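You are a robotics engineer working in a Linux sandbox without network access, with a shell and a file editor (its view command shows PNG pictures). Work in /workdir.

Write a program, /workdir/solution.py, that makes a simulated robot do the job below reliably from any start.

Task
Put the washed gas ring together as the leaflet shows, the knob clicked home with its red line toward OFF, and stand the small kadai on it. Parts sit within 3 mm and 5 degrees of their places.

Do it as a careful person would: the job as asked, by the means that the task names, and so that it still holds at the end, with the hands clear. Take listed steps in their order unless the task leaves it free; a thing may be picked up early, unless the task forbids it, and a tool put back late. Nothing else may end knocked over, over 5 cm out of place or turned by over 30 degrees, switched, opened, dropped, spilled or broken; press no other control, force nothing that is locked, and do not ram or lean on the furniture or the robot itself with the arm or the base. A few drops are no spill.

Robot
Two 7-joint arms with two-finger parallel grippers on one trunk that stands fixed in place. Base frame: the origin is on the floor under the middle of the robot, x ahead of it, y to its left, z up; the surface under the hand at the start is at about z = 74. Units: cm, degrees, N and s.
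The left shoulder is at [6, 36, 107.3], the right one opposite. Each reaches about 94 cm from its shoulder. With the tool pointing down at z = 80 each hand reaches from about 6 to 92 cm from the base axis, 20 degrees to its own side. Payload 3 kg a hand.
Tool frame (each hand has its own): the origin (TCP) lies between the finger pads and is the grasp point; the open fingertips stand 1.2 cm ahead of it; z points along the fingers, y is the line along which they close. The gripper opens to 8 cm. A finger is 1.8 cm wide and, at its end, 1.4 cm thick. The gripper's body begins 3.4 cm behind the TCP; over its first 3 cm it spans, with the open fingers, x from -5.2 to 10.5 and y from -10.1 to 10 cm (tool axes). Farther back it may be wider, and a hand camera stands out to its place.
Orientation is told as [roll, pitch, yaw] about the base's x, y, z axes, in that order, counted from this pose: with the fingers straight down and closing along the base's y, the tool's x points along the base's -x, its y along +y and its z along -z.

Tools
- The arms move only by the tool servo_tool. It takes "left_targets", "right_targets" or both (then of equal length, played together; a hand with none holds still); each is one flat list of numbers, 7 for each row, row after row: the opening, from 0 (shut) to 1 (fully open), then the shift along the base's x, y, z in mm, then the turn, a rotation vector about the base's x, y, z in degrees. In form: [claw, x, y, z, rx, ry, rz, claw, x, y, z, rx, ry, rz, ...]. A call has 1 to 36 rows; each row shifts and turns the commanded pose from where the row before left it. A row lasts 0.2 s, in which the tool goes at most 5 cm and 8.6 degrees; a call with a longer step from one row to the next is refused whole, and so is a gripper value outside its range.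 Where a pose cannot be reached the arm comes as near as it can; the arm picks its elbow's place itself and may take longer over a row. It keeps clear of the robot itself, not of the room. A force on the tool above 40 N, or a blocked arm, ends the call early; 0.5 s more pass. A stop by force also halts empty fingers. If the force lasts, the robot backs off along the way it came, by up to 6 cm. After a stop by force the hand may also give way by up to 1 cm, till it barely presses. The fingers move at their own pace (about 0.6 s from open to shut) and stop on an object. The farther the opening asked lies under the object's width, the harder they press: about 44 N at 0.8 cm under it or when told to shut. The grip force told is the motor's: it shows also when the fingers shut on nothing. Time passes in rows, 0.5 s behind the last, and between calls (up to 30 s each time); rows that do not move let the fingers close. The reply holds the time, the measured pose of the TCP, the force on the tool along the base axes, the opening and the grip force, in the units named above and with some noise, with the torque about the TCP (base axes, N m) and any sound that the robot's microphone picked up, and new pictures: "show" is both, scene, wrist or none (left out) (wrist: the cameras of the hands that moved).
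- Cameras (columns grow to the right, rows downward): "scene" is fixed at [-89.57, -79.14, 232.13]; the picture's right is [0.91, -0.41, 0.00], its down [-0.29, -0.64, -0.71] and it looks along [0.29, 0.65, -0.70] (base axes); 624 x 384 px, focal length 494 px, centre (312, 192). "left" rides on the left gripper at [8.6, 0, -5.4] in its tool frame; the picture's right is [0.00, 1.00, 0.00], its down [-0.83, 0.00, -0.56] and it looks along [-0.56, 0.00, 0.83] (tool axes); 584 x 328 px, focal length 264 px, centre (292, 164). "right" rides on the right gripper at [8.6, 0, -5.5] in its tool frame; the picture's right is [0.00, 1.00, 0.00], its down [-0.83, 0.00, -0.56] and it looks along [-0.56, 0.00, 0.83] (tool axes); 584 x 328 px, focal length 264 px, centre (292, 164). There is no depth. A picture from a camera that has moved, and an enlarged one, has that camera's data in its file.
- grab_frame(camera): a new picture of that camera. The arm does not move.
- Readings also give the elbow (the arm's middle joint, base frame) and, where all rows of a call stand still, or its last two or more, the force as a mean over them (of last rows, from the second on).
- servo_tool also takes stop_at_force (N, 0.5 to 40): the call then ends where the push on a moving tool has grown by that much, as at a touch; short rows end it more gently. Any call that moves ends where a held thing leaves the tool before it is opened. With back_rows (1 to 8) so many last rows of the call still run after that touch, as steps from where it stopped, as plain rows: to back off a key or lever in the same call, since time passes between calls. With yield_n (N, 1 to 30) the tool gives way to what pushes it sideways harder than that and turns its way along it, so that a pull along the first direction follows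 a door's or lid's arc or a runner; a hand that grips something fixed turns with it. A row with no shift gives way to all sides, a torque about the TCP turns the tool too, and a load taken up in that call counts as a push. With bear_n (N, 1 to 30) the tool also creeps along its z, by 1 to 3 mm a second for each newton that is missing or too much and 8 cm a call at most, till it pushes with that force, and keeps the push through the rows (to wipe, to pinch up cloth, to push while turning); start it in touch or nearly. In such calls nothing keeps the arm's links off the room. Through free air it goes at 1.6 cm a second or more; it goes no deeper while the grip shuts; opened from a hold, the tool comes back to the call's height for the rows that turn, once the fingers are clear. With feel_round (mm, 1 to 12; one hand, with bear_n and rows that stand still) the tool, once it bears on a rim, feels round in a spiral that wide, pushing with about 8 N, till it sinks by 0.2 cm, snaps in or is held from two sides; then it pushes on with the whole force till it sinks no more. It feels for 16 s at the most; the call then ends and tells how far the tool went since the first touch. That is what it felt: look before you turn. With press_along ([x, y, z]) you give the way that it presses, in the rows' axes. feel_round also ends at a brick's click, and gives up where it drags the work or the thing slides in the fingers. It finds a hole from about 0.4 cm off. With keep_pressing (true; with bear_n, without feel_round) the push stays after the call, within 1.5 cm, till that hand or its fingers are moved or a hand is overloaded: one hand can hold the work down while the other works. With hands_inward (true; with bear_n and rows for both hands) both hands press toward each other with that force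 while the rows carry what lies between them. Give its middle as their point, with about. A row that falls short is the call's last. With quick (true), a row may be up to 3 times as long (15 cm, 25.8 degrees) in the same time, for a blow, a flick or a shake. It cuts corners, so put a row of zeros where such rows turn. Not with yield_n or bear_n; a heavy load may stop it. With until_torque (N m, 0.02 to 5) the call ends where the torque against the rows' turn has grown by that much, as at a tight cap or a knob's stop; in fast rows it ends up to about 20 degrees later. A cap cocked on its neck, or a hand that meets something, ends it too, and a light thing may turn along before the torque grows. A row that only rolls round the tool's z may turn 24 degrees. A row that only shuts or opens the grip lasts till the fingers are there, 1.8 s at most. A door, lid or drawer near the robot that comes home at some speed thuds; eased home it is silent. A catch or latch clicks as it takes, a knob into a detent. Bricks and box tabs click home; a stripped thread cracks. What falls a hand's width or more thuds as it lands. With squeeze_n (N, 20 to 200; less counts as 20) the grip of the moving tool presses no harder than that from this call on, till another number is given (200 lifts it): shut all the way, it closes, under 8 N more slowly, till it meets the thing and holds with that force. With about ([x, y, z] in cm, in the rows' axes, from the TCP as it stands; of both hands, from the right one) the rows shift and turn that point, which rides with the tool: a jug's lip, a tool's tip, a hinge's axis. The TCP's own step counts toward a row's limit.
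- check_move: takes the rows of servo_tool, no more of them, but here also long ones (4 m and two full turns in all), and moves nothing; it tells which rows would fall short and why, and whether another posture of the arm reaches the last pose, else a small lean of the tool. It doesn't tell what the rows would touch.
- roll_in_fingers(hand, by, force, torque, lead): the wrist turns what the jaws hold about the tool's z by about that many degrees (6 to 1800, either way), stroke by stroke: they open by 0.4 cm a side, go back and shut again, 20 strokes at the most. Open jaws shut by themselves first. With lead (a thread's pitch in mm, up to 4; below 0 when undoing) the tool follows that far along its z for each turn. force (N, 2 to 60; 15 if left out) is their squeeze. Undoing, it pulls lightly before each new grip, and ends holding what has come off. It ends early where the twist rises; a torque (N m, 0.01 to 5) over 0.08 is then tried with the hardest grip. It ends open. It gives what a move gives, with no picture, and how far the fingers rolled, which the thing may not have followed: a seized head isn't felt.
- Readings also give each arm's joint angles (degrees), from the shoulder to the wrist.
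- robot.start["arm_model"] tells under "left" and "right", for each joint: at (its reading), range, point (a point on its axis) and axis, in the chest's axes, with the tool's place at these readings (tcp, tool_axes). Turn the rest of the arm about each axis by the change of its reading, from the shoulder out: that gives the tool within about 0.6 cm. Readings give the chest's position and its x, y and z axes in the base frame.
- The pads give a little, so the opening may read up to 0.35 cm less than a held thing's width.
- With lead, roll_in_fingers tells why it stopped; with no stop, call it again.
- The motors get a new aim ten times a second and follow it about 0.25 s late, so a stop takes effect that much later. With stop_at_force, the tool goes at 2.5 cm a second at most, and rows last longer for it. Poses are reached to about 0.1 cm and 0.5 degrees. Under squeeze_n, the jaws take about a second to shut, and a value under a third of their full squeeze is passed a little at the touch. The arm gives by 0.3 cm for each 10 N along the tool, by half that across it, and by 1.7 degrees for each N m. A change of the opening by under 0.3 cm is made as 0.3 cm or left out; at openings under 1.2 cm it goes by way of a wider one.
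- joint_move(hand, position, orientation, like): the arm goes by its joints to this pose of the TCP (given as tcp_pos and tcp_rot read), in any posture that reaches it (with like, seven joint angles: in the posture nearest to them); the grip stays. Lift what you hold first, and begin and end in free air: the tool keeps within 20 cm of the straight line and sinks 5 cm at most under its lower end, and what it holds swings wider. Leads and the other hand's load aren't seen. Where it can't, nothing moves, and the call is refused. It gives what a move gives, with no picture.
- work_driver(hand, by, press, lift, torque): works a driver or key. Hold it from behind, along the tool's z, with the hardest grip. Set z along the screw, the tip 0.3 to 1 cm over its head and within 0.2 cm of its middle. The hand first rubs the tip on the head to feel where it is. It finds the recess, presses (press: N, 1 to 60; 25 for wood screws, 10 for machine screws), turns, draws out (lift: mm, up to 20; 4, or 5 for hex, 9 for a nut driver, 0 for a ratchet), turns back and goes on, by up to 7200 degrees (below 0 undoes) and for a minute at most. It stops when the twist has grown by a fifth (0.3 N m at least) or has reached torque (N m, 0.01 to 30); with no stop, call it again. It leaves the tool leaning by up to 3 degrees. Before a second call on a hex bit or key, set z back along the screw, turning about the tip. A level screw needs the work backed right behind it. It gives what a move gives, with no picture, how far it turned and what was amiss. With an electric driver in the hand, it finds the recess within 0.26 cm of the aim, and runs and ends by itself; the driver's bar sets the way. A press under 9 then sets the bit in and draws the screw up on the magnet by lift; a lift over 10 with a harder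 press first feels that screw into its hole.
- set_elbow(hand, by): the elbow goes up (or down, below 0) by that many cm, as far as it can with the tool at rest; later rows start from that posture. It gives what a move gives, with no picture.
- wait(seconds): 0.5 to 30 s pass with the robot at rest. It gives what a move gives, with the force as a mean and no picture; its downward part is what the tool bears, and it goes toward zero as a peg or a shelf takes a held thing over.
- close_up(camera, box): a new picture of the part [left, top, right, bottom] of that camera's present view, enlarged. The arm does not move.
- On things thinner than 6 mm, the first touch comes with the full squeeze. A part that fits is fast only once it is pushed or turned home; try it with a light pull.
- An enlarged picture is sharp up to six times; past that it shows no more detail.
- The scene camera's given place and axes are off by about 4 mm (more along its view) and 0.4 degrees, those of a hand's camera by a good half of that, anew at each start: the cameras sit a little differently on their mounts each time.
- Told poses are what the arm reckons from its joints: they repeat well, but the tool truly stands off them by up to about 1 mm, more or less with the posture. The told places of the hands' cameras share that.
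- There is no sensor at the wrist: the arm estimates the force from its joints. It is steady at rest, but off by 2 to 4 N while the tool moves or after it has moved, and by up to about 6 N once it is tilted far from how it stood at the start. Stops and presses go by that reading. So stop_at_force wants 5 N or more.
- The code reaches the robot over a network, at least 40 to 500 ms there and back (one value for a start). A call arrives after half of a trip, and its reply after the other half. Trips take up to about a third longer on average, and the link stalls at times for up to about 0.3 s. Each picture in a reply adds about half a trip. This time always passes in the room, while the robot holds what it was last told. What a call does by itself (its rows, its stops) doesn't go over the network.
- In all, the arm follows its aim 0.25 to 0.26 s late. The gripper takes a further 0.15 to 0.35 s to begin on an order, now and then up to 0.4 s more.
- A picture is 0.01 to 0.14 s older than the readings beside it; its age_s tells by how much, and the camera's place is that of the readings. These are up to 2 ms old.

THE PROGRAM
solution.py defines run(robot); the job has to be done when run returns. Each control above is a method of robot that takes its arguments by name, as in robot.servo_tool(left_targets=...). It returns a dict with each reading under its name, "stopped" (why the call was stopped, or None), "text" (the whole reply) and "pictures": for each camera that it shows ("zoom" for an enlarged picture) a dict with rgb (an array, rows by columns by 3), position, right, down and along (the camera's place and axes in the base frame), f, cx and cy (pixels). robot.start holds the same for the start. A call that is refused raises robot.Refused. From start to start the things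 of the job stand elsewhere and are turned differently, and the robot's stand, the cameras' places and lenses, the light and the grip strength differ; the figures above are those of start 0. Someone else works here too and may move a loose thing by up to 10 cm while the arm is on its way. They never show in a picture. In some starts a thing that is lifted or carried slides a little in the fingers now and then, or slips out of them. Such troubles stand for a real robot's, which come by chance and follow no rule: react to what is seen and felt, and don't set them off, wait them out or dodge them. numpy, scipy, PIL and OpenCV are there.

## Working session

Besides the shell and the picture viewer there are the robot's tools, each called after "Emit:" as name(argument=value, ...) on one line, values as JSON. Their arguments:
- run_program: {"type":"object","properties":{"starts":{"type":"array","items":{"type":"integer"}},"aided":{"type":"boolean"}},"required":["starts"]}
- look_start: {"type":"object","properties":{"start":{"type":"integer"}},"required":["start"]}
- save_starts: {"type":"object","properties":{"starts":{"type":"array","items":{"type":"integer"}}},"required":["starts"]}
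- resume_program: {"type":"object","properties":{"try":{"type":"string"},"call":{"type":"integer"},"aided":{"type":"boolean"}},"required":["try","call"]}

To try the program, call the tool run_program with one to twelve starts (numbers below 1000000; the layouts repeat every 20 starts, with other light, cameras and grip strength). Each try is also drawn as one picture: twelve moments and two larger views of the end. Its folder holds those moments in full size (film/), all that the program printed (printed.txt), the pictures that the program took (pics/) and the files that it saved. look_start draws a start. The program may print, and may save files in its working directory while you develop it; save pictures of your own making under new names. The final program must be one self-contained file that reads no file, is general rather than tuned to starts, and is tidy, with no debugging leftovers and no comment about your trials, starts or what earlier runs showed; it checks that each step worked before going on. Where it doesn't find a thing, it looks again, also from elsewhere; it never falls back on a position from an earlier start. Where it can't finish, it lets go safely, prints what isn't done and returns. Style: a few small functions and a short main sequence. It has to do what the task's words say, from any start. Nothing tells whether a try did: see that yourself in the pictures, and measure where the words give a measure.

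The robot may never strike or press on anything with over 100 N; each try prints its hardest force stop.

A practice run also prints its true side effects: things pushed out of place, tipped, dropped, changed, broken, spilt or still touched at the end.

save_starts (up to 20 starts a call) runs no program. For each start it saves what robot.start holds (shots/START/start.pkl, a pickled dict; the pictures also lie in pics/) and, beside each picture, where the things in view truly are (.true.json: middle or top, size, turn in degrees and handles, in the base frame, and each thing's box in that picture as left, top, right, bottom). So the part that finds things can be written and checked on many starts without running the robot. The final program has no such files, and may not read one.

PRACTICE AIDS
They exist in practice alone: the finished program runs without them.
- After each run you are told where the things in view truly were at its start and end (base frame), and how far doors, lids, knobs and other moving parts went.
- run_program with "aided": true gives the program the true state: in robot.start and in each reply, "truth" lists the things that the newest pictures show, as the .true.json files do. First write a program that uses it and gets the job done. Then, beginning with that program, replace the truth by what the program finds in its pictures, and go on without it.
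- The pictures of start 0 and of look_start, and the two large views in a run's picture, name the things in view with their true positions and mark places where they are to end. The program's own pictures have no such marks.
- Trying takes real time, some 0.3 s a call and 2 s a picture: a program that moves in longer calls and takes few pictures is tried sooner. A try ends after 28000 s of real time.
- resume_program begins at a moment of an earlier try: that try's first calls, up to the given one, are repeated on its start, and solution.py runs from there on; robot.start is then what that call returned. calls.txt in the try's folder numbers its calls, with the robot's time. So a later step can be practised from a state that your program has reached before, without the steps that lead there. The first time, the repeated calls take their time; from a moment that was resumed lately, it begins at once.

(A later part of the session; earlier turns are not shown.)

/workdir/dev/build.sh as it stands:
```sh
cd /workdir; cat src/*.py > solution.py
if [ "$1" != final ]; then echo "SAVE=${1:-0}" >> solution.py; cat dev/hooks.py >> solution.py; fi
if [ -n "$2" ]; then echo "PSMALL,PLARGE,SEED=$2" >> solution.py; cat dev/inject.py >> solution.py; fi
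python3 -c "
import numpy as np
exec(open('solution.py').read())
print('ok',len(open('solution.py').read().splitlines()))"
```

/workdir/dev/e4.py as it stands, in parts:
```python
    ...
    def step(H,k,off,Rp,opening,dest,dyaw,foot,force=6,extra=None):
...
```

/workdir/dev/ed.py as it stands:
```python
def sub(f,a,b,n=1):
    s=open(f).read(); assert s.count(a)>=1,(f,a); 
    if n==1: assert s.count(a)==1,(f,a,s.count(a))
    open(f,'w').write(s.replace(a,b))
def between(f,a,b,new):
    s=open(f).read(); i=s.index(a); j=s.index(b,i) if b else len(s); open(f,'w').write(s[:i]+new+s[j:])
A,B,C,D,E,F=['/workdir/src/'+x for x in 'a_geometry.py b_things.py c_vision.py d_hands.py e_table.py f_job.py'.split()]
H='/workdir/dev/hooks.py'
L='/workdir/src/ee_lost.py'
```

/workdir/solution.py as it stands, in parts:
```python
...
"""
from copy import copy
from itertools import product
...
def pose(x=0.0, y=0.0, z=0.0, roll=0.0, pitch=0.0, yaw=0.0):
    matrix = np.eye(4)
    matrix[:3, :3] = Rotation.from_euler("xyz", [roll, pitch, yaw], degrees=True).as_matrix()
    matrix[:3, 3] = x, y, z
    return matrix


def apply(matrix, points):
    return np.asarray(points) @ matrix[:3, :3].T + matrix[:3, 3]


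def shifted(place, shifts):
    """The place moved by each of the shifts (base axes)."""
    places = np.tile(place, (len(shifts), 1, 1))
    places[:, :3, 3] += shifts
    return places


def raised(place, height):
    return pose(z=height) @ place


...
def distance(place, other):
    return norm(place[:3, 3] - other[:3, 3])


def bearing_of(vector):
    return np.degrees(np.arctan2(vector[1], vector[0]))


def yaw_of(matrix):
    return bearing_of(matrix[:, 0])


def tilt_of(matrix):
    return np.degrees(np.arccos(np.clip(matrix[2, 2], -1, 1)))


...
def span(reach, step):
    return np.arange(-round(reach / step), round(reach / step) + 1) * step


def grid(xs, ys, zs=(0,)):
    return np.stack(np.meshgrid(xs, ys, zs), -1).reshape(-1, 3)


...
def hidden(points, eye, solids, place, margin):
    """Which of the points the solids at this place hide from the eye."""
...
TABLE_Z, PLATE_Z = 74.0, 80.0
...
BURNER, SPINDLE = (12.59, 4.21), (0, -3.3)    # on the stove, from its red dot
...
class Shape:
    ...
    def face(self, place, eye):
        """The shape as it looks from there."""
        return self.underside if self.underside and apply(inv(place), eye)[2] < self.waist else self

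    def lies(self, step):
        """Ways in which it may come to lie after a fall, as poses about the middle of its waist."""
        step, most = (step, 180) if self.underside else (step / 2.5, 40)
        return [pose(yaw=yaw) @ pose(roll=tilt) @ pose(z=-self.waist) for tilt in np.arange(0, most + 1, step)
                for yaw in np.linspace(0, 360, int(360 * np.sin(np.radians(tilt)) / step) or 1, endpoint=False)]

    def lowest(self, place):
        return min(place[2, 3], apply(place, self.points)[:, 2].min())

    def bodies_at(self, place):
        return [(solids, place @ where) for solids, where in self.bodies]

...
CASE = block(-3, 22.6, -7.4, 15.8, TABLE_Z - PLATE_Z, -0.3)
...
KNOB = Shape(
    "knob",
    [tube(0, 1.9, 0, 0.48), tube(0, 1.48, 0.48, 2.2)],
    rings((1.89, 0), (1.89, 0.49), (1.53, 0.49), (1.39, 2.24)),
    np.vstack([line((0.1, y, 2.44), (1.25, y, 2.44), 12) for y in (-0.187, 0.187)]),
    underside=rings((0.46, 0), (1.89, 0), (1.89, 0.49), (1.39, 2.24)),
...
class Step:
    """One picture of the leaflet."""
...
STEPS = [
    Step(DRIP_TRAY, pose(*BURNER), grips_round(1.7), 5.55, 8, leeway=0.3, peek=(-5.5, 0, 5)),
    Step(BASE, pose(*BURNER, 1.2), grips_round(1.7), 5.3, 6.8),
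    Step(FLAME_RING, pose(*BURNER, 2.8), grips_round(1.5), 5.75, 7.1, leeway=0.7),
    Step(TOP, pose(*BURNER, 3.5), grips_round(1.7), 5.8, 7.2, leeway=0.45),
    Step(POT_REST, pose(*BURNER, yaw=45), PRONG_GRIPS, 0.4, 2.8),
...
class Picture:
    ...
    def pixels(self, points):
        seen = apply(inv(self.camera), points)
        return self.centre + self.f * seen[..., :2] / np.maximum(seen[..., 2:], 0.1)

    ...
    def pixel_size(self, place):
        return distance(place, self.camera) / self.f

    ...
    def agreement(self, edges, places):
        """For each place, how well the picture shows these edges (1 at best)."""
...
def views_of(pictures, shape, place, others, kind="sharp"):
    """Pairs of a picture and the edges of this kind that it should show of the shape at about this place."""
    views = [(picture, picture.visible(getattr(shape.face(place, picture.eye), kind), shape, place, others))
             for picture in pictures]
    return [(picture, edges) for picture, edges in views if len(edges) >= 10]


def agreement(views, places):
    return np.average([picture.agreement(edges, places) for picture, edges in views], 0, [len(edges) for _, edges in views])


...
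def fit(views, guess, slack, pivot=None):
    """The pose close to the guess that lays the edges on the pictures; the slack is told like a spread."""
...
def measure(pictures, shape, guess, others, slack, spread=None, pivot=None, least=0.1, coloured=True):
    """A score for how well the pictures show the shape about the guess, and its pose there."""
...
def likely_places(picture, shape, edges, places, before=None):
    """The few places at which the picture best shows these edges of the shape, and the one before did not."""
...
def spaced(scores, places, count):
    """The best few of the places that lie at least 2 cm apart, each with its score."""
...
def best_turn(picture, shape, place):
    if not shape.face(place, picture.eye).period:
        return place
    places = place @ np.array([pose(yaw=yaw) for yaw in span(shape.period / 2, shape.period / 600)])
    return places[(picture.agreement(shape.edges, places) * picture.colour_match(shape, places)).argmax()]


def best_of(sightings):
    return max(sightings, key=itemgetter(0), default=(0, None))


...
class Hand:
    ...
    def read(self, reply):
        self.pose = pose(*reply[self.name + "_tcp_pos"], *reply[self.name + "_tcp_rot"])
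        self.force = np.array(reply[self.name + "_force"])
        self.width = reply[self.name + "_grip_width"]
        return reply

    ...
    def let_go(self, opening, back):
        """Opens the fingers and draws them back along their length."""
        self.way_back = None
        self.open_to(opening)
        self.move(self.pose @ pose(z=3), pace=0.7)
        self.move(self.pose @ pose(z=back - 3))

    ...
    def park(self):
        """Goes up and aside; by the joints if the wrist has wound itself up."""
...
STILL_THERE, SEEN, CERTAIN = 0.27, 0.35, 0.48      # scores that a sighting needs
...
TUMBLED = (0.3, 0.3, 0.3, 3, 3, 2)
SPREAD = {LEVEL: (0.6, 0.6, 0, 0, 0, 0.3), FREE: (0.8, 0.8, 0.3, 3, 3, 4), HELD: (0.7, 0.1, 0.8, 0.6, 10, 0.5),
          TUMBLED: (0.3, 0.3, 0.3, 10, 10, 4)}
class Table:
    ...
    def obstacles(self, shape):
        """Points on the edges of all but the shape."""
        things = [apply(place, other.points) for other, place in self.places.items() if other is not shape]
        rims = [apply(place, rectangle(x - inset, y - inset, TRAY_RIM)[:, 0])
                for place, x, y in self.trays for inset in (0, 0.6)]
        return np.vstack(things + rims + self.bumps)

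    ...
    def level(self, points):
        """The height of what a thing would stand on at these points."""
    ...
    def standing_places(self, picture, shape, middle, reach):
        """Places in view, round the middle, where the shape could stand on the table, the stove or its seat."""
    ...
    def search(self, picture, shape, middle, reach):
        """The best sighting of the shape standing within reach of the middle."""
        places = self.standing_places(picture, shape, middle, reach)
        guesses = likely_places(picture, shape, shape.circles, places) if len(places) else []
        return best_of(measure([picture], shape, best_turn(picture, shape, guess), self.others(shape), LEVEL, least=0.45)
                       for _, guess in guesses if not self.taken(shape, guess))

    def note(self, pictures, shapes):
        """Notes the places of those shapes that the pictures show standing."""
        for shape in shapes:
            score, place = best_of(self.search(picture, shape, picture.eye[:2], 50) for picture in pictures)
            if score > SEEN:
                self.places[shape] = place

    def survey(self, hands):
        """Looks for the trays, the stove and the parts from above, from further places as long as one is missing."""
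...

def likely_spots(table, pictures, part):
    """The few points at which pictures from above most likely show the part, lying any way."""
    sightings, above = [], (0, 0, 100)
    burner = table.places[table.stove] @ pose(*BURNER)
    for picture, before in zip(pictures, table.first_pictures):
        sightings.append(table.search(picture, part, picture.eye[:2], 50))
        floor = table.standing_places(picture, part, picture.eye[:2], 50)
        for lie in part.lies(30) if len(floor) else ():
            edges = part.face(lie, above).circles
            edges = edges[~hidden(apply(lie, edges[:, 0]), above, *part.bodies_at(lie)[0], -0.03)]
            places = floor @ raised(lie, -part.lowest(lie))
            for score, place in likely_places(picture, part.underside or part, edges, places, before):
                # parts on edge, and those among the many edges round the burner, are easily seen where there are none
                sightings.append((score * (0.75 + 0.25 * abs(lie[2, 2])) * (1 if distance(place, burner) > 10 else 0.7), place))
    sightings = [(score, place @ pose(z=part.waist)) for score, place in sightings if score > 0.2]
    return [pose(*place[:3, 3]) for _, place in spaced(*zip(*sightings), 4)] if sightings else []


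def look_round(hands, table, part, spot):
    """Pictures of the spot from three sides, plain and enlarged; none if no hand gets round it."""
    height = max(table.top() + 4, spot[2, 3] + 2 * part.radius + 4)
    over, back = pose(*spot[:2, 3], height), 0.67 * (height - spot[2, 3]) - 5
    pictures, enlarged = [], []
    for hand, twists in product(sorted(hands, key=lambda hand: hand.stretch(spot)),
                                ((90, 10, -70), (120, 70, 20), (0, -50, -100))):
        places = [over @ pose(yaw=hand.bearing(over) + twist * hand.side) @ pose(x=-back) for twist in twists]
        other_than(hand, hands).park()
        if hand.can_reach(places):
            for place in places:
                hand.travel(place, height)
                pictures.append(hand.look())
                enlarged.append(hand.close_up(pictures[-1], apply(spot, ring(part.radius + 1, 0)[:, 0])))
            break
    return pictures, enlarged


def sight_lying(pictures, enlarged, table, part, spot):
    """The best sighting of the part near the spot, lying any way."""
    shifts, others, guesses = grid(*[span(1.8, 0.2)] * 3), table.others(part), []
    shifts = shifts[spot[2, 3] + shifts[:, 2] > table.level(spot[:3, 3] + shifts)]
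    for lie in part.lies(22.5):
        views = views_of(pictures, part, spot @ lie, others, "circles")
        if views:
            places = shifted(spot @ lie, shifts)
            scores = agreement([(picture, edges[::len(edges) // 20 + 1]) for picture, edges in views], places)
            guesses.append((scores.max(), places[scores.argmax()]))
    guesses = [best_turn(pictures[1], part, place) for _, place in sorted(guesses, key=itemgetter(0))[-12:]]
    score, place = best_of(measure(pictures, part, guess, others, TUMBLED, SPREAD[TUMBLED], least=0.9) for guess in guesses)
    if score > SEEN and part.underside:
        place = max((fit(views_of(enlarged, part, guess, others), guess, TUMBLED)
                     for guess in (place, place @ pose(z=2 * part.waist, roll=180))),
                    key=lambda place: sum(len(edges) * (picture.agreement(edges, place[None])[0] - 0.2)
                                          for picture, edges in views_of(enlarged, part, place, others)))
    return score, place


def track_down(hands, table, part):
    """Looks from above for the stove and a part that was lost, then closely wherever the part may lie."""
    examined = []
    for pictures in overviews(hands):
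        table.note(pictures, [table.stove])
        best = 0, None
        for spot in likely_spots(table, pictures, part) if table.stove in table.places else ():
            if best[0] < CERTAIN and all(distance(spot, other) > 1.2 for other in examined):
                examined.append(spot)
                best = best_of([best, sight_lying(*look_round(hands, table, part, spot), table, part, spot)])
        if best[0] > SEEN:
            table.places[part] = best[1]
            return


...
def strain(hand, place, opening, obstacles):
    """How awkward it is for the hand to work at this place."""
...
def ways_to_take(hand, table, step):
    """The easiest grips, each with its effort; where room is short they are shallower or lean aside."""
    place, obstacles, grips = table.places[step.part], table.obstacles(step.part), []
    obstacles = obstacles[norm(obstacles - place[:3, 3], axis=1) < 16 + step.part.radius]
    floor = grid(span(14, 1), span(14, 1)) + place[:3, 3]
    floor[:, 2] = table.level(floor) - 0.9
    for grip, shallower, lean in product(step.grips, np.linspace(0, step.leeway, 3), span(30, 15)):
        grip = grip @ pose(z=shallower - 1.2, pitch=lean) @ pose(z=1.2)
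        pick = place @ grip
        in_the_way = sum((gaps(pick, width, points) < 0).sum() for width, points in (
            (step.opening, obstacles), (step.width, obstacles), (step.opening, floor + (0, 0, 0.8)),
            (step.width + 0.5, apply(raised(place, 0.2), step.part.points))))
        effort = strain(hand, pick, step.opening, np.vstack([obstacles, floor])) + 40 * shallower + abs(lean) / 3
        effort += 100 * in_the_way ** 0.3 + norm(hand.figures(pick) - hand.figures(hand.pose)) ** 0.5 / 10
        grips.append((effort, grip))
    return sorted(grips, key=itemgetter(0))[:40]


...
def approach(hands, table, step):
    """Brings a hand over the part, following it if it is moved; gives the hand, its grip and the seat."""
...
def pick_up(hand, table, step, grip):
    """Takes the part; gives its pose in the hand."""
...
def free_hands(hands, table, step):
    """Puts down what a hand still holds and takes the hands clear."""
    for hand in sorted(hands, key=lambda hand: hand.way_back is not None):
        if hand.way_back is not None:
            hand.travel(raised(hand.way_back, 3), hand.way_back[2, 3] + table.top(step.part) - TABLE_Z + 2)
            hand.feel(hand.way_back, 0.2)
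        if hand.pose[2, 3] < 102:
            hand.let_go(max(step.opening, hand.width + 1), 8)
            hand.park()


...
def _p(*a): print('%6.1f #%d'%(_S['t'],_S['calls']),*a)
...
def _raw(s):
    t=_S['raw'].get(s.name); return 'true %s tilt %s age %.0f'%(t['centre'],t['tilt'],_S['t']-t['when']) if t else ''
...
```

View /workdir/runs/028_start26/film.png

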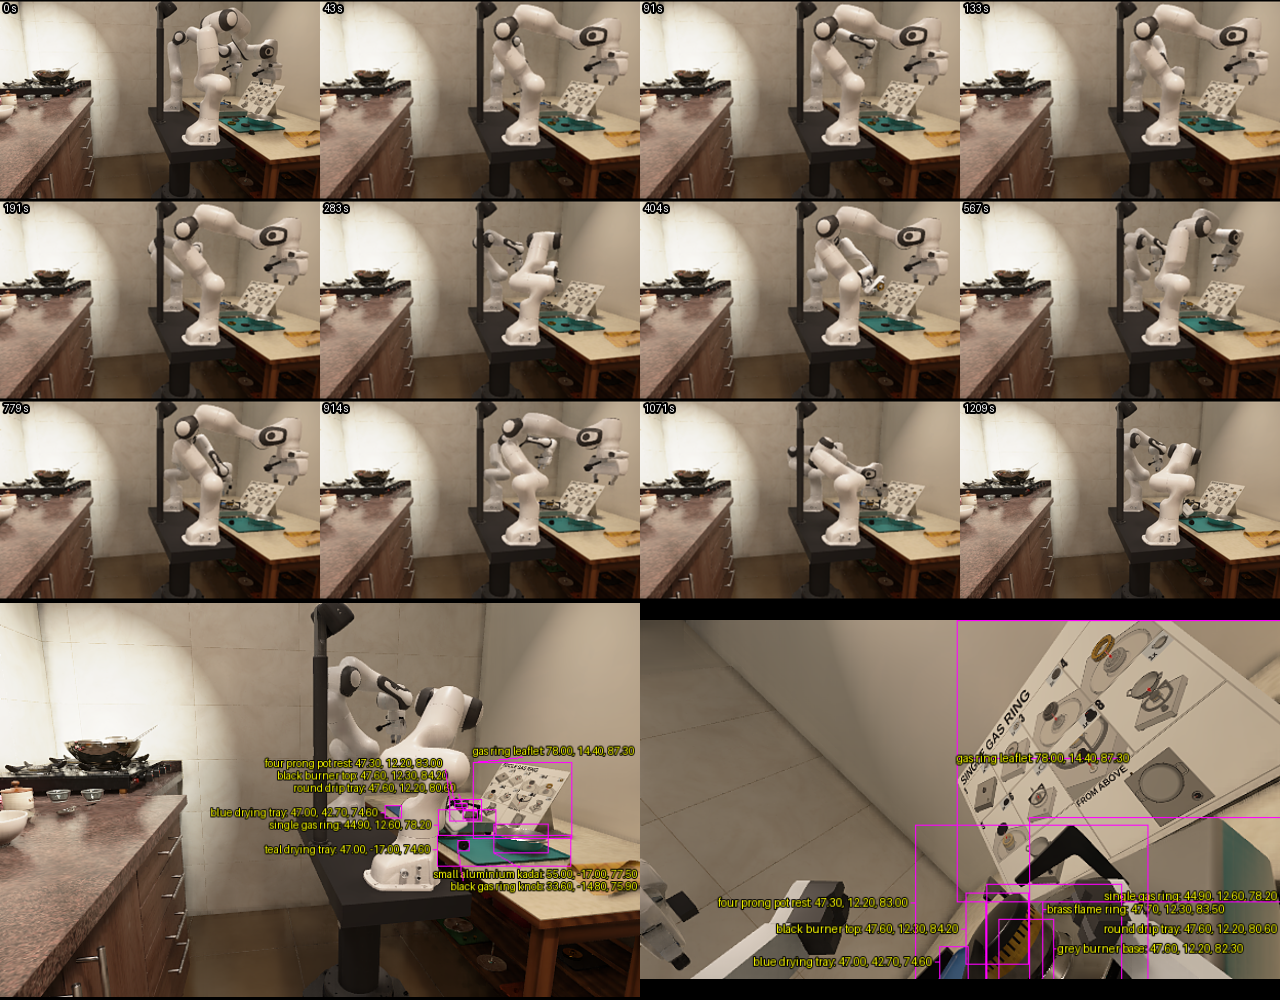

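```bash
cd /workdir; ls runs/028_start26/pics | grep -E "^3(7|8)" | head; sed -n 372,380p runs/028_start26/calls.txt | cut -c1-100; python3 - <<'E'
from PIL import Image
import glob
d='/workdir/runs/028_start26/'
f=sorted(glob.glob(d+'pics/37*_right.png'))[-1]; print(f)
a=Image.open(f).convert('RGB'); W=Image.new('RGB',(1168,656))
W.paste(a,(0,0))
for i,n in enumerate(('o071','o077','o087')):
    W.paste(Image.open(glob.glob(d+n+'*')[0]),[(584,0),(0,328),(584,328)][i])
W.save('/tmp/a.png')
E
```

```text
371_left.json
371_left.png
372_zoom.json
372_zoom.png
377_left.json
377_left.png
378_zoom.json
378_zoom.png
379_zoom.json
379_zoom.png
372 739.9 s servo_tool
373 741.5 s servo_tool
374 746.9 s servo_tool
375 749.8 s servo_tool
376 754.2 s servo_tool
377 754.5 s grab_frame
378 755.0 s grab_frame
379 770.1 s servo_tool
380 770.4 s check_moveTraceback (most recent call last):
  File "<stdin>", line 4, in <module>
IndexError: list index out of range
```

View /tmp/a.png

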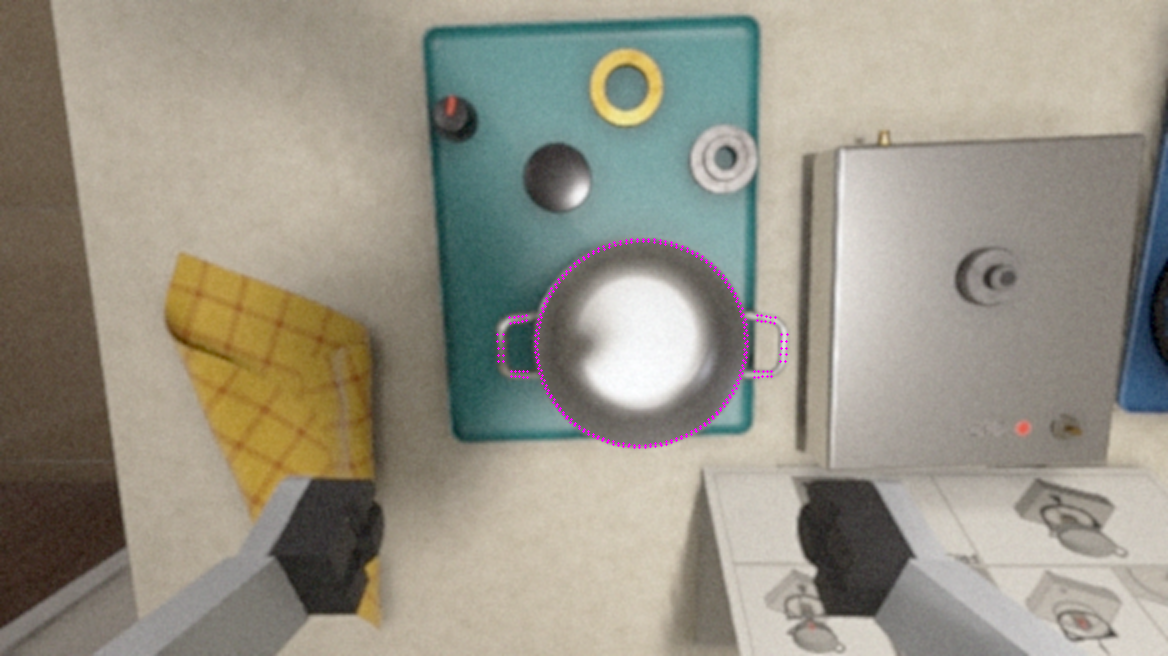

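```bash
cd /workdir; ls runs/028_start26/pics | grep png | tr '\n' ' ' | cut -c1-2600
```

```text
000_left.png 000_right.png 000_scene.png 006_left.png 007_right.png 011_left.png 012_right.png 016_left.png 017_right.png 024_left.png 025_zoom.png 027_left.png 028_zoom.png 034_left.png 035_zoom.png 050_left.png 051_right.png 056_left.png 057_zoom.png 060_left.png 061_zoom.png 064_left.png 065_zoom.png 069_left.png 071_zoom.png 073_left.png 074_zoom.png 079_left.png 080_zoom.png 084_left.png 085_zoom.png 086_zoom.png 088_left.png 089_zoom.png 098_left.png 099_zoom.png 104_left.png 105_zoom.png 107_left.png 108_zoom.png 113_left.png 114_zoom.png 127_left.png 128_right.png 133_left.png 134_zoom.png 136_left.png 137_zoom.png 140_left.png 141_zoom.png 147_right.png 148_zoom.png 150_right.png 151_zoom.png 156_right.png 157_zoom.png 160_right.png 161_zoom.png 162_zoom.png 164_right.png 165_zoom.png 173_right.png 174_zoom.png 179_right.png 180_zoom.png 182_right.png 183_zoom.png 188_right.png 189_zoom.png 201_left.png 202_right.png 207_right.png 208_zoom.png 210_right.png 211_zoom.png 213_right.png 214_zoom.png 221_left.png 222_zoom.png 224_left.png 226_zoom.png 230_left.png 231_zoom.png 236_left.png 237_zoom.png 260_right.png 261_zoom.png 263_right.png 264_zoom.png 269_right.png 270_zoom.png 274_right.png 275_zoom.png 276_zoom.png 278_right.png 279_zoom.png 287_right.png 288_zoom.png 292_right.png 293_zoom.png 295_right.png 296_zoom.png 300_right.png 301_zoom.png 313_left.png 314_right.png 319_right.png 320_zoom.png 322_right.png 323_zoom.png 325_right.png 326_zoom.png 333_left.png 334_zoom.png 336_left.png 337_zoom.png 341_left.png 342_zoom.png 346_left.png 347_zoom.png 348_zoom.png 351_left.png 352_zoom.png 359_left.png 360_zoom.png 363_left.png 364_zoom.png 366_left.png 367_zoom.png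 371_left.png 372_zoom.png 377_left.png 378_zoom.png 379_zoom.png 381_left.png 382_zoom.png 389_left.png 390_zoom.png 397_right.png 398_zoom.png 403_right.png 404_zoom.png 406_right.png 407_zoom.png 411_right.png 412_zoom.png 424_left.png 425_right.png 429_left.png 430_zoom.png 433_left.png 434_zoom.png 436_left.png 437_zoom.png 442_right.png 443_zoom.png 445_right.png 446_zoom.png 448_right.png 449_zoom.png 455_left.png 456_zoom.png 458_left.png 459_zoom.png 461_left.png 462_zoom.png 465_left.png 466_zoom.png 468_left.png 469_zoom.png 472_left.png 473_zoom.png 477_left.png 485_left.png 486_right.png 491_left.png 492_zoom.png 494_left.png 495_zoom.png 497_left.png 498_zoom.png 503_right.png 504_zoom.png 506_right.png 507_zoom.png 509_right.png 510_zoom.png 516_left.png 517_zoom.png 519_left.png 520_zoom.png 522_left.png 523_zoom.png 527_left.png 536_left.png 537_right.png 541_le
```

```bash
cd /workdir; python3 - <<'E'
from PIL import Image
import glob
d='/workdir/runs/028_start26/'
W=Image.new('RGB',(1168,984))
for i,f in enumerate(['pics/007_right.png','pics/425_right.png','pics/006_left.png','pics/424_left.png']+[glob.glob(d+n+'*')[0][len(d):] for n in ('o071','o077')]):
    W.paste(Image.open(d+f).convert('RGB'),(584*(i%2),328*(i//2)))
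W.save('/tmp/a.png')
E
```

```text
(no output)
```

View /tmp/a.png

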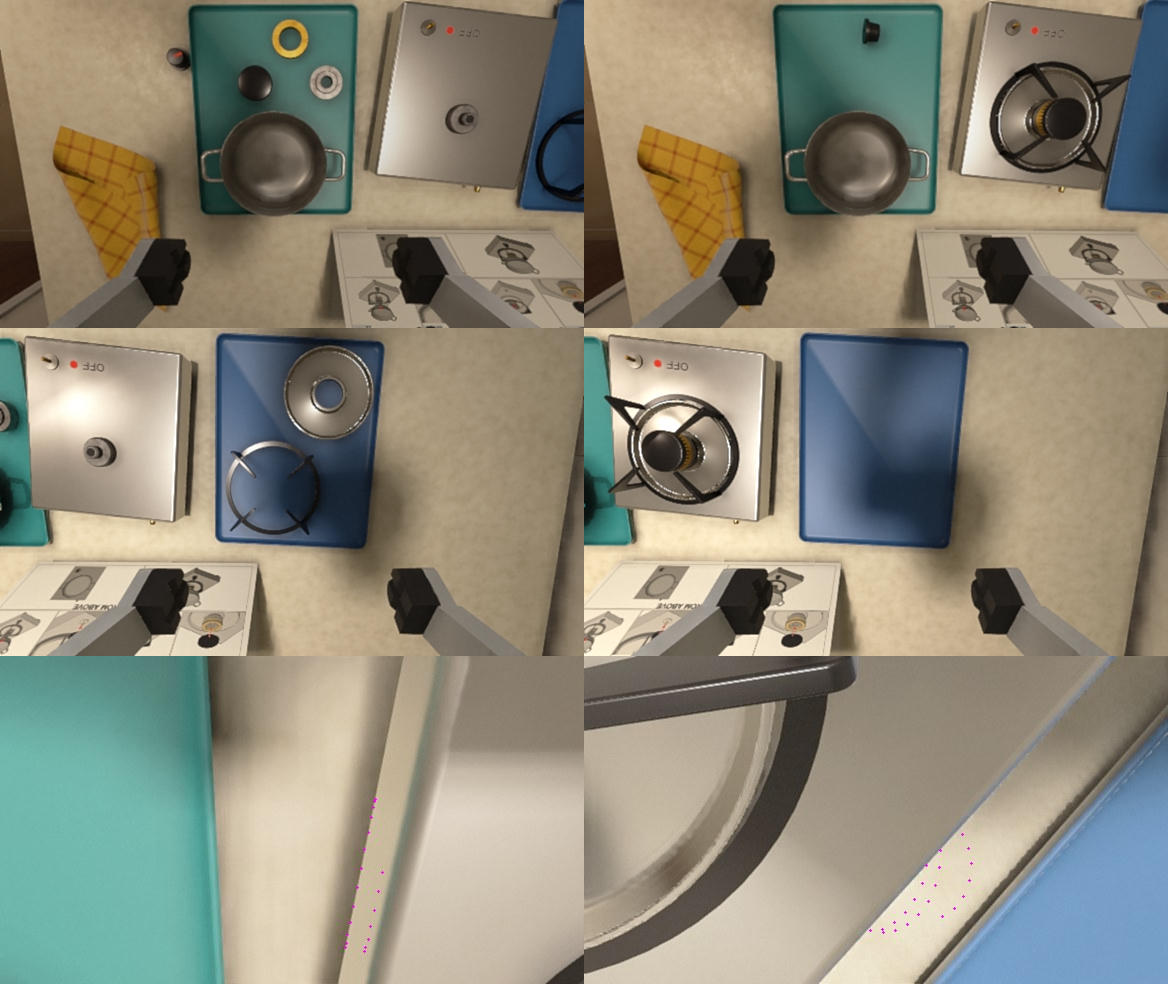

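```bash
cd /workdir; grep -A40 "INJECTED DROP burner top" runs/028_start47/printed.txt | grep -v "^[a-zI]" | cut -c1-190 | head -30; ls runs/028_start47 | grep "o0[4-5]" | tr '\n' ' '
```

```text
 402.5 #218 SETBACK INJECTED DROP burner top [67.87, 2.93, 92.57]
 421.9 #227 spots burner top [[64.5, -12.4, 75.3], [37.5, 17.4, 74.9], [62.5, 13.9, 82.7], [61.7, 11.6, 82.7]] true [64.7, -12.4, 75.1] tilt 180 age 0
 449.5 #238 EXAMINE burner top ['o042'] score 0.69 (array([ 64.6, -12.5,  74.9]), 'tilt 180') true [64.7, -12.4, 75.1] tilt 180 age 0
 449.5 #239 grip burner top right [64.62 -12.45 76.15 | -0.1 0.1 40.6] seat [64.62 -12.45 75.80 | 179.9 -0.0 0.6] lean 180 z -0.35 clear -0.1
 463.2 #243    see r o045 burner top score 0.47 vis 1.17 [64.66 -12.42 75.72 | -179.9 -0.2 -2.2]  err [-0.04 -0.02  1.32] yaw 0.0 truetilt 180
 466.7 #246    see r o046 burner top score 0.56 vis 1.26 [64.63 -12.42 75.72 | -179.9 -0.2 -3.3]  err [-0.07 -0.02  1.32] yaw 0.0 truetilt 180
 470.0 #247    ! servo_tool stopped in row 8 (right hand): the force on the tool changed by as much as was asked; the  None
 471.6 #248    ! servo_tool stopped in row 4 (right hand): the force on the tool changed by as much as was asked; the  None
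 473.5 #249    ! servo_tool stopped in row 6 (right hand): the force on the tool changed by as much as was asked; the  None
 473.5 #249    feel off [ 0.13 -0.06  1.05] F [ 0.7 -3.5  4.1]
 473.5 #249 SETBACK something is in the way of the hand [64.76, -12.48, 77.12]
 493.3 #258 spots burner top [[64.6, -12.5, 75.3], [62.5, 13.9, 82.7], [42.9, 37.2, 74.9], [61.9, 11.9, 82.7]] true [64.7, -12.4, 75.1] tilt 180 age 0
 525.2 #269 EXAMINE burner top ['o047'] score 0.56 (array([ 64.6, -12.5,  74.9]), 'tilt 180') true [64.7, -12.4, 75.1] tilt 180 age 0
 525.2 #270 grip burner top right [64.45 -12.22 76.45 | 0.0 15.1 120.4] seat [64.61 -12.49 75.84 | -180.0 0.1 120.4] lean 165 z -0.61 clear -0.1
 536.4 #274    see r o050 burner top score 0.40 vis 0.72 [64.65 -12.45 75.75 | -179.8 -0.1 125.4]  err [-0.05 -0.05  1.35] yaw 0.0 truetilt 180
 539.9 #277    see r o051 burner top score 0.31 vis 0.54 [64.66 -12.49 75.71 | -179.6 -0.6 119.6]  err [-0.04 -0.09  1.31] yaw 0.0 truetilt 180
 544.3 #278    ! servo_tool stopped in row 14 (right hand): the force on the tool changed by as much as was asked; the None
 545.5 #279    ! servo_tool stopped in row 3 (right hand): the force on the tool changed by as much as was asked; the  None
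 546.7 #280    ! servo_tool stopped in row 2 (right hand): the force on the tool changed by as much as was asked; the  None
 546.7 #280    feel off [-0.06  0.03  0.54] F [-0.2 -1.3 -1.1]
 546.7 #280 SETBACK something is in the way of the hand [64.42, -12.21, 76.85]
 567.6 #289 spots burner top [[64.5, -12.5, 75.3], [42.9, 37.2, 74.9], [62.2, 13.9, 82.7], [69.6, -31.6, 76.1]] true [64.7, -12.4, 75.1] tilt 180 age 0
 598.0 #300 EXAMINE burner top ['o052'] score 0.58 (array([ 64.7, -12.5,  74.9]), 'tilt 180') true [64.7, -12.4, 75.1] tilt 180 age 0
 598.0 #301 grip burner top right [64.38 -12.34 76.44 | 0.2 -15.0 -28.3] seat [64.66 -12.48 75.83 | -179.9 -0.2 31.8] lean 165 z -0.61 clear -0.1
 614.5 #305    see r o055 burner top score 0.48 vis 1.28 [64.71 -12.51 75.80 | 179.8 -0.3 3.4]  err [ 0.01 -0.11  1.4 ] yaw 0.0 truetilt 180
 618.0 #308    see r o056 burner top score 0.51 vis 1.28 [64.71 -12.48 75.81 | 179.7 -0.2 5.3]  err [ 0.01 -0.08  1.41] yaw 0.0 truetilt 180
 622.6 #309    ! servo_tool stopped in row 15 (right hand): the force on the tool changed by as much as was asked; the None
 624.2 #310    ! servo_tool stopped in row 3 (right hand): the force on the tool changed by as much as was asked; the  None
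 625.5 #311    ! servo_tool stopped in row 3 (right hand): the force on the tool changed by as much as was asked; the  None
 625.5 #311    feel off [-0.18  0.07  0.64] F [-0.8 -0.4  2. ]
o040_burner_top.jpg o041_burner_top.jpg o042_ex_burner_top.jpg o043_ex_burner_top.jpg o044_ex_burner_top.jpg o045_burner_top.jpg o046_burner_top.jpg o047_ex_burner_top.jpg o048_ex_burner_top.jpg o049_ex_burner_top.jpg o050_burner_top.jpg o051_burner_top.jpg o052_ex_burner_top.jpg o053_ex_burner_top.jpg o054_ex_burner_top.jpg o055_burner_top.jpg o056_burner_top.jpg o057_ex_burner_top.jpg o058_ex_burner_top.jpg o059_ex_burner_top.jpg 
```

```bash
cd /workdir; python3 - <<'E'
from PIL import Image
import glob
d='/workdir/runs/028_start47/'
W=Image.new('RGB',(1168,328))
for i,f in enumerate([glob.glob(d+n+'*')[0][len(d):] for n in ('o042','o045')]):
    W.paste(Image.open(d+f).convert('RGB'),(584*(i%2),328*(i//2)))
W.save('/tmp/a.png')
E
```

```text
(no output)
```

View /tmp/a.png

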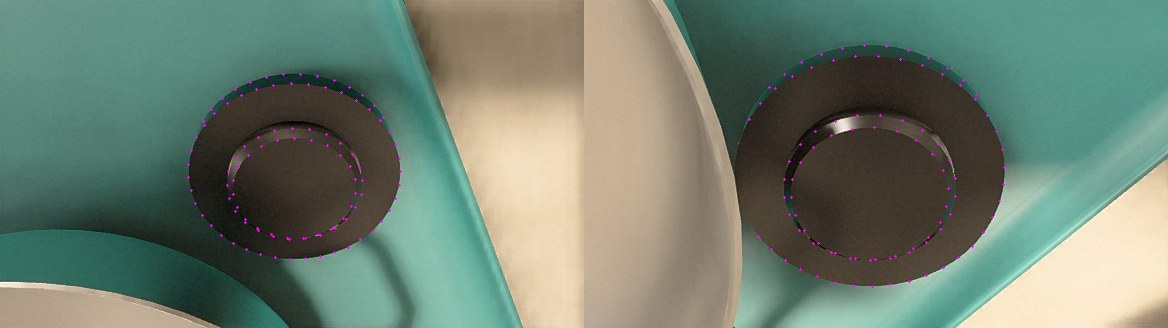

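```bash
cd /workdir; cat > /tmp/e.py <<'E'
exec(open('/workdir/dev/ed.py').read())
between(L,'def likely_spots','def look_round','''def new_patches(picture, before, part, places):
    """For each place, how much more a patch of the part's size stands out there than it did before."""
    size = 0.6 * part.radius / picture.pixel_size(pose(*picture.eye[:2], TABLE_Z))
    now, then = (norm(cv2.GaussianBlur(soft, (0, 0), size) - cv2.GaussianBlur(soft, (0, 0), 2 * size), axis=2)
                 for soft in (picture.soft, before.soft))
    columns, rows = picture.pixels(places[:, :3, 3]).astype(int).T
    return (now - then)[rows, columns] / 8


def likely_spots(table, pictures, part):
    """The few points at which pictures from above most likely show the part, lying any way."""
    sightings, above = [], (0, 0, 100)
    stove = table.places[table.stove]
    burner = stove @ pose(*BURNER)
    for picture, before in zip(pictures, table.first_pictures):
        sightings.append(table.search(picture, part, picture.eye[:2], 50))
        floor = table.standing_places(picture, part, picture.eye[:2], 50)
        floor = floor[~hidden(floor[:, :3, 3] + (0, 0, 1), picture.eye, [CASE], stove, 0)]
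        apart = floor[norm(floor[:, :2, 3] - burner[:2, 3], axis=1) > 16]
        sightings += spaced(new_patches(picture, before, part, apart), apart, 1)
        for lie in part.lies(30) if len(floor) else ():
            edges = part.face(lie, above).circles
            edges = edges[~hidden(apply(lie, edges[:, 0]), above, *part.bodies_at(lie)[0], -0.03)]
            places = floor @ raised(lie, -part.lowest(lie))
            for score, place in likely_places(picture, part.underside or part, edges, places, before):
                # parts on edge, and those among the many edges round the burner, are easily seen where there are none
                sightings.append((score * (0.6 + 0.4 * abs(lie[2, 2])) * (1 if distance(place, burner) > 10 else 0.7), place))
    sightings = [(score, place @ pose(z=part.waist)) for score, place in sightings if score > 0.2]
    return [pose(*place[:3, 3]) for _, place in spaced(*zip(*sightings), 4)] if sightings else []


''')
between(L,'def sight_lying','def track_down','''def own_agreement(views, part, places):
    """The agreement less what straight edges give, which pass for circles on edge but go on beyond the part."""
    axis = places[0, :3, 2]
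    aside = pose(yaw=bearing_of(axis)) @ pose(y=2.2 * part.radius)
    beyond = np.mean([agreement(views, pose(*way * aside[:3, 3]) @ places).clip(0) for way in (-1, 1)], axis=0)
    return agreement(views, places) - norm(axis[:2]) * beyond


def sight_lying(pictures, enlarged, table, part, spot):
    """The best sighting of the part near the spot, lying any way."""
    shifts, others, guesses = grid(*[span(1.8, 0.2)] * 3), table.others(part), []
    shifts = shifts[spot[2, 3] + shifts[:, 2] > table.level(spot[:3, 3] + shifts)]
    for lie in part.lies(22.5):
        views = views_of(pictures, part, spot @ lie, others, "circles")
        if views:
            places = shifted(spot @ lie, shifts)
            scores = own_agreement([(picture, edges[::len(edges) // 20 + 1]) for picture, edges in views], part, places)
            guesses.append((scores.max(), places[scores.argmax()]))
    guesses = [best_turn(pictures[1], part, place) for _, place in sorted(guesses, key=itemgetter(0))[-12:]]
    sightings = [measure(pictures, part, guess, others, TUMBLED, SPREAD[TUMBLED], least=0.9) for guess in guesses]
    score, place = best_of((min(score, own_agreement(views, part, place[None])[0]), place) for score, place in sightings
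                           for views in [views_of(pictures, part, place, others)] if views)
    if score > SEEN and part.underside:
        place = max((fit(views_of(enlarged, part, guess, others), guess, TUMBLED)
                     for guess in (place, place @ pose(z=2 * part.waist, roll=180))),
                    key=lambda place: sum(len(edges) * (picture.agreement(edges, place[None])[0] - 0.2)
                                          for picture, edges in views_of(enlarged, part, place, others)))
    return score, place


''')
sub(E,'''            score, place = best_of(self.search(picture, shape, picture.eye[:2], 50) for picture in pictures)
            if score > SEEN:
                self.places[shape] = place
''','''            sightings = [(self.search(picture, shape, picture.eye[:2], 50), picture.camera) for picture in pictures]
            sightings = [(score - distance(place, camera) / 250, place) for (score, place), camera in sightings if score > SEEN]
            if sightings:
                self.places[shape] = best_of(sightings)[1]
''')
sub(F,'''        pick = place @ grip
        in_the_way''','''        pick = place @ grip
        if tilt_of(pick) > 55:
            continue
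        in_the_way''')
sub(F,'''            hand.let_go(max(step.opening, hand.width + 1), 8)
            hand.park()''','''            with suppress(Setback):
                hand.let_go(max(step.opening, hand.width + 1), 8)
            hand.park()''')
sub(A,'from copy import copy','from contextlib import suppress\nfrom copy import copy')
E
python3 /tmp/e.py
cat > dev/edge.py <<'E'

# ---- dev: lay small parts on their side first
_do0=do_step
def do_step(hands,table,step):
    part=step.part
    if not table.first_pictures: table.survey(hands)
    if part.name in EDGE:
        try:
            grips=[pose(z=part.waist+.3,yaw=y)@pose(pitch=40) for y in range(0,360,15)]
            st=Step(part,inv(table.places[table.stove])@table.places[part],grips,2*part.radius-.1,2*part.radius+1.4,leeway=.6)
            if part is KNOB: st=Step(part,st.seat,[pose(z=1.6,yaw=y)@pose(pitch=40) for y in np.arange(22.5,360,45)],2.7,4.2)
            hand,grip,_=approach(hands,table,st); held=pick_up(hand,table,st,grip)
            where=table.vacated[0]; obstacles=table.obstacles(part)
            side=pose(yaw=-yaw_of(grip)); rng=np.random.default_rng(int(where[0,3]*100))
            opts=[pose(*(where[:3,3]+(*rng.uniform(-3,3,2),0)),yaw=y)@pose(z=part.radius+.15,pitch=-90)@side@inv(held) for y in range(0,360,15)]
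            hand.way_back=min(opts,key=lambda T:strain(hand,T,st.opening,obstacles)+rng.random()*.5)
            free_hands(hands,table,st)
        except Setback: pass
        table.places.pop(part,None); _p('LAID',part.name,_raw(part))
    return _do0(hands,table,step)
STEPS[:]=[s for s in STEPS if s.part.name in KEEP]
E
cat > dev/build_edge.sh <<'E'
cd /workdir; sh dev/build.sh 0; echo "KEEP='$1'.split(','); EDGE='$2'.split(',')" >> solution.py; cat dev/edge.py >> solution.py
E
sh dev/build_edge.sh "drip tray,burner base,flame ring,knob" "burner base,flame ring,knob"
```

```text
ok 1262
```

Emit:
run_program(starts=[26,33,40,29], aided=true)

```text
start 26: the program ran to its end; ended at 389 s after 183 calls; force stops 0; side effects: gr crown is still touched; gr body is still touched; picture: runs/029_start26/film.png
truly, at the start (base frame, cm): single gas ring middle [44.9, 12.6, 78.2], turned -96.0 degrees; round drip tray middle [38.1, 48.4, 75.0], turned -93.0 degrees; grey burner base middle [41.5, -8.2, 75.5], turned -90.0 degrees; brass flame ring middle [34.5, -14.2, 75.0], turned -90.0 degrees; black burner top middle [41.5, -20.2, 75.1], turned -90.0 degrees; four prong pot rest middle [54.4, 38.8, 77.4], turned -93.0 degrees; small aluminium kadai middle [55.0, -17.0, 77.5], turned -90.0 degrees; black gas ring knob middle [37.3, -33.1, 75.2], turned -66.0 degrees; teal drying tray middle [47.0, -17.0, 74.6], turned -90.0 degrees; gas ring leaflet middle [78.0, 14.4, 87.3], turned -91.0 degrees; yellow napkin middle [66.1, -46.0, 74.6], its own corners [[58.6, -45.8, 74.1], [48.4, -55.4, 74.2], [67.1, -39.8, 74.2], [85.5, -39.3, 74.9]], 54% lying open; blue drying tray middle [47.0, 42.7, 74.6], turned -93.0 degrees
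truly, at the end (base frame, cm): single gas ring middle [44.9, 12.6, 78.2], turned -96.0 degrees; round drip tray middle [47.6, 12.2, 80.6], turned -100.0 degrees; grey burner base middle [47.7, 12.3, 82.3], turned -91.0 degrees; brass flame ring middle [38.2, 46.0, 90.0], turned -19.0 degrees; black burner top middle [41.5, -20.2, 75.1], turned -90.0 degrees; small aluminium kadai middle [55.0, -17.0, 77.5], turned -90.0 degrees; black gas ring knob middle [37.3, -33.1, 75.2], turned -66.0 degrees; blue drying tray middle [47.2, 41.9, 74.6], turned -92.0 degrees
): the arm was blocked; the commanded pose is now the measured None
 388.8 #183 SETBACK the right hand did not arrive: stopped in row 2 (right hand): the arm was blocked; the commanded pose is now the measured one [37.94, 45.31, 89.52]
the right hand did not arrive: stopped in row 2 (right hand): the arm was blocked; the commanded pose is now the measured one
 388.8 #183 END cpu 39

start 33: the program ran to its end; ended at 104 s after 65 calls; force stops 0; side effects: gr cup is still touched; picture: runs/029_start33/film.png
truly, at the start (base frame, cm): single gas ring middle [56.1, 27.8, 78.2], turned -85.0 degrees; round drip tray middle [41.8, 62.4, 75.0], turned -86.0 degrees; grey burner base middle [47.1, 6.5, 75.5], turned -91.0 degrees; brass flame ring middle [40.0, 0.7, 75.0], turned -91.0 degrees; black burner top middle [46.9, -5.5, 75.1], turned -91.0 degrees; four prong pot rest middle [59.2, 54.9, 77.4], turned -86.0 degrees; small aluminium kadai middle [60.4, -2.6, 77.5], turned -91.0 degrees; black gas ring knob middle [37.9, -13.4, 75.6], turned 179.0 degrees; teal drying tray middle [52.4, -2.4, 74.6], turned -91.0 degrees; gas ring leaflet middle [82.9, 31.3, 87.3],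 turned -88.0 degrees; yellow napkin middle [71.1, -30.9, 74.6], its own corners [[63.7, -30.8, 74.1], [53.4, -40.4, 74.2], [72.1, -24.7, 74.2], [90.5, -24.3, 74.9]], 54% lying open; blue drying tray middle [51.4, 58.0, 74.6], turned -86.0 degrees
truly, at the end (base frame, cm): single gas ring middle [56.1, 27.8, 78.2], turned -85.0 degrees; round drip tray middle [58.8, 28.0, 80.6], turned -80.0 degrees; grey burner base middle [40.7, 49.5, 87.4], turned -131.0 degrees; brass flame ring middle [40.0, 0.7, 75.0], turned -91.0 degrees; four prong pot rest middle [59.2, 54.9, 77.4], turned -86.0 degrees; small aluminium kadai middle [60.4, -2.6, 77.5], turned -91.0 degrees; blue drying tray middle [51.4, 58.0, 74.6], turned -86.0 degrees
[40.89, 48.71, 87.33]
the right hand did not arrive: out of reach
 102.8 #64 SETBACK the right hand did not arrive: out of reach [40.81, 48.7, 87.26]
the right hand did not arrive: out of reach
Not done: burner base, flame ring, knob
 103.8 #65 SETBACK the right hand did not arrive: out of reach [40.74, 48.84, 87.35]
the right hand did not arrive: out of reach
 103.8 #65 END cpu 10

start 40: the program ran to its end; ended at 95 s after 65 calls; force stops 0; side effects: gr cup is still touched; picture: runs/029_start40/film.png
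truly, at the start (base frame, cm): single gas ring middle [50.4, 29.3, 78.2], turned -90.0 degrees; round drip tray middle [37.3, 65.9, 75.0], turned -90.0 degrees; grey burner base middle [41.3, 7.5, 75.5], turned -90.0 degrees; brass flame ring middle [34.3, 1.5, 75.0], turned -90.0 degrees; black burner top middle [41.4, -4.5, 75.1], turned -90.0 degrees; four prong pot rest middle [54.1, 57.2, 77.4], turned -90.0 degrees; small aluminium kadai middle [54.9, -1.3, 77.5], turned -90.0 degrees; black gas ring knob middle [30.5, -18.4, 75.2], turned -154.0 degrees; teal drying tray middle [46.9, -1.3, 74.6], turned -90.0 degrees; gas ring leaflet middle [77.7, 32.4, 87.3], turned -94.0 degrees; blue drying tray middle [46.5, 60.8, 74.6], turned -90.0 degrees
truly, at the end (base frame, cm): single gas ring middle [50.4, 29.3, 78.2], turned -90.0 degrees; round drip tray middle [53.2, 29.3, 80.6], turned -83.0 degrees; grey burner base middle [39.0, 49.2, 87.5], turned -116.0 degrees; brass flame ring middle [34.3, 1.5, 75.0], turned -90.0 degrees; black burner top middle [41.4, -4.5, 75.1], turned -90.0 degrees; four prong pot rest middle [54.1, 57.2, 77.4], turned -90.0 degrees; small aluminium kadai middle [54.9, -1.3, 77.5], turned -90.0 degrees; black gas ring knob middle [30.5, -18.4, 75.2], turned -154.0 degrees; blue drying tray middle [46.5, 60.8, 74.6], turned -90.0 degrees; gas ring leaflet middle [77.7, 32.4, 87.3], turned -94.0 degrees
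h [39.01, 48.7, 87.32]
the right hand did not arrive: out of reach
  94.1 #64 SETBACK the right hand did not arrive: out of reach [39.01, 48.7, 87.31]
the right hand did not arrive: out of reach
Not done: burner base, flame ring, knob
  95.0 #65 SETBACK the right hand did not arrive: out of reach [39.01, 48.7, 87.32]
the right hand did not arrive: out of reach
  95.0 #65 END cpu 10

start 29: the program ran to its end; ended at 169 s after 91 calls; force stops 0; side effects: gr cup is still touched; picture: runs/029_start29/film.png
truly, at the start (base frame, cm): single gas ring middle [57.3, 18.4, 78.2], turned -176.0 degrees; round drip tray middle [42.9, 58.6, 75.0], turned -97.0 degrees; grey burner base middle [46.5, -3.2, 75.5], turned -90.0 degrees; brass flame ring middle [38.5, -7.9, 75.0], turned -170.0 degrees; black burner top middle [46.5, -15.2, 75.1], turned -90.0 degrees; four prong pot rest middle [58.5, 47.9, 77.4], turned -97.0 degrees; small aluminium kadai middle [60.0, -12.0, 77.5], turned -90.0 degrees; black gas ring knob middle [37.0, -20.6, 75.6], turned -50.0 degrees; teal drying tray middle [52.0, -12.0, 74.6], turned -90.0 degrees; yellow napkin middle [71.1, -40.9, 74.6], its own corners [[63.7, -40.8, 74.1], [53.4, -50.4, 74.2], [72.1, -34.7, 74.2], [90.5, -34.3, 74.9]], 54% lying open; gas ring leaflet middle [81.2, 9.3, 87.3], turned -90.0 degrees
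truly, at the end (base frame, cm): single gas ring middle [57.3, 18.4, 78.2], turned -176.0 degrees; round drip tray middle [57.4, 15.6, 80.6], turned -95.0 degrees; grey burner base middle [45.9, 40.9, 88.5], turned -46.0 degrees; brass flame ring middle [38.5, -7.9, 75.0], turned -170.0 degrees; black burner top middle [46.5, -15.2, 75.1], turned -90.0 degrees; four prong pot rest middle [58.5, 47.9, 77.4], turned -97.0 degrees; small aluminium kadai middle [60.0, -12.0, 77.5], turned -90.0 degrees; black gas ring knob middle [37.0, -20.6, 75.6], turned -50.0 degrees; blue drying tray middle [51.4, 52.3, 74.6], turned -97.0 degrees
ach [45.26, 40.14, 88.06]
the left hand did not arrive: out of reach
 167.4 #90 SETBACK the left hand did not arrive: out of reach [45.29, 40.42, 88.14]
the left hand did not arrive: out of reach
Not done: burner base, flame ring, knob
 168.6 #91 SETBACK the left hand did not arrive: out of reach [45.31, 40.77, 88.24]
the left hand did not arrive: out of reach
 168.6 #91 END cpu 26
```

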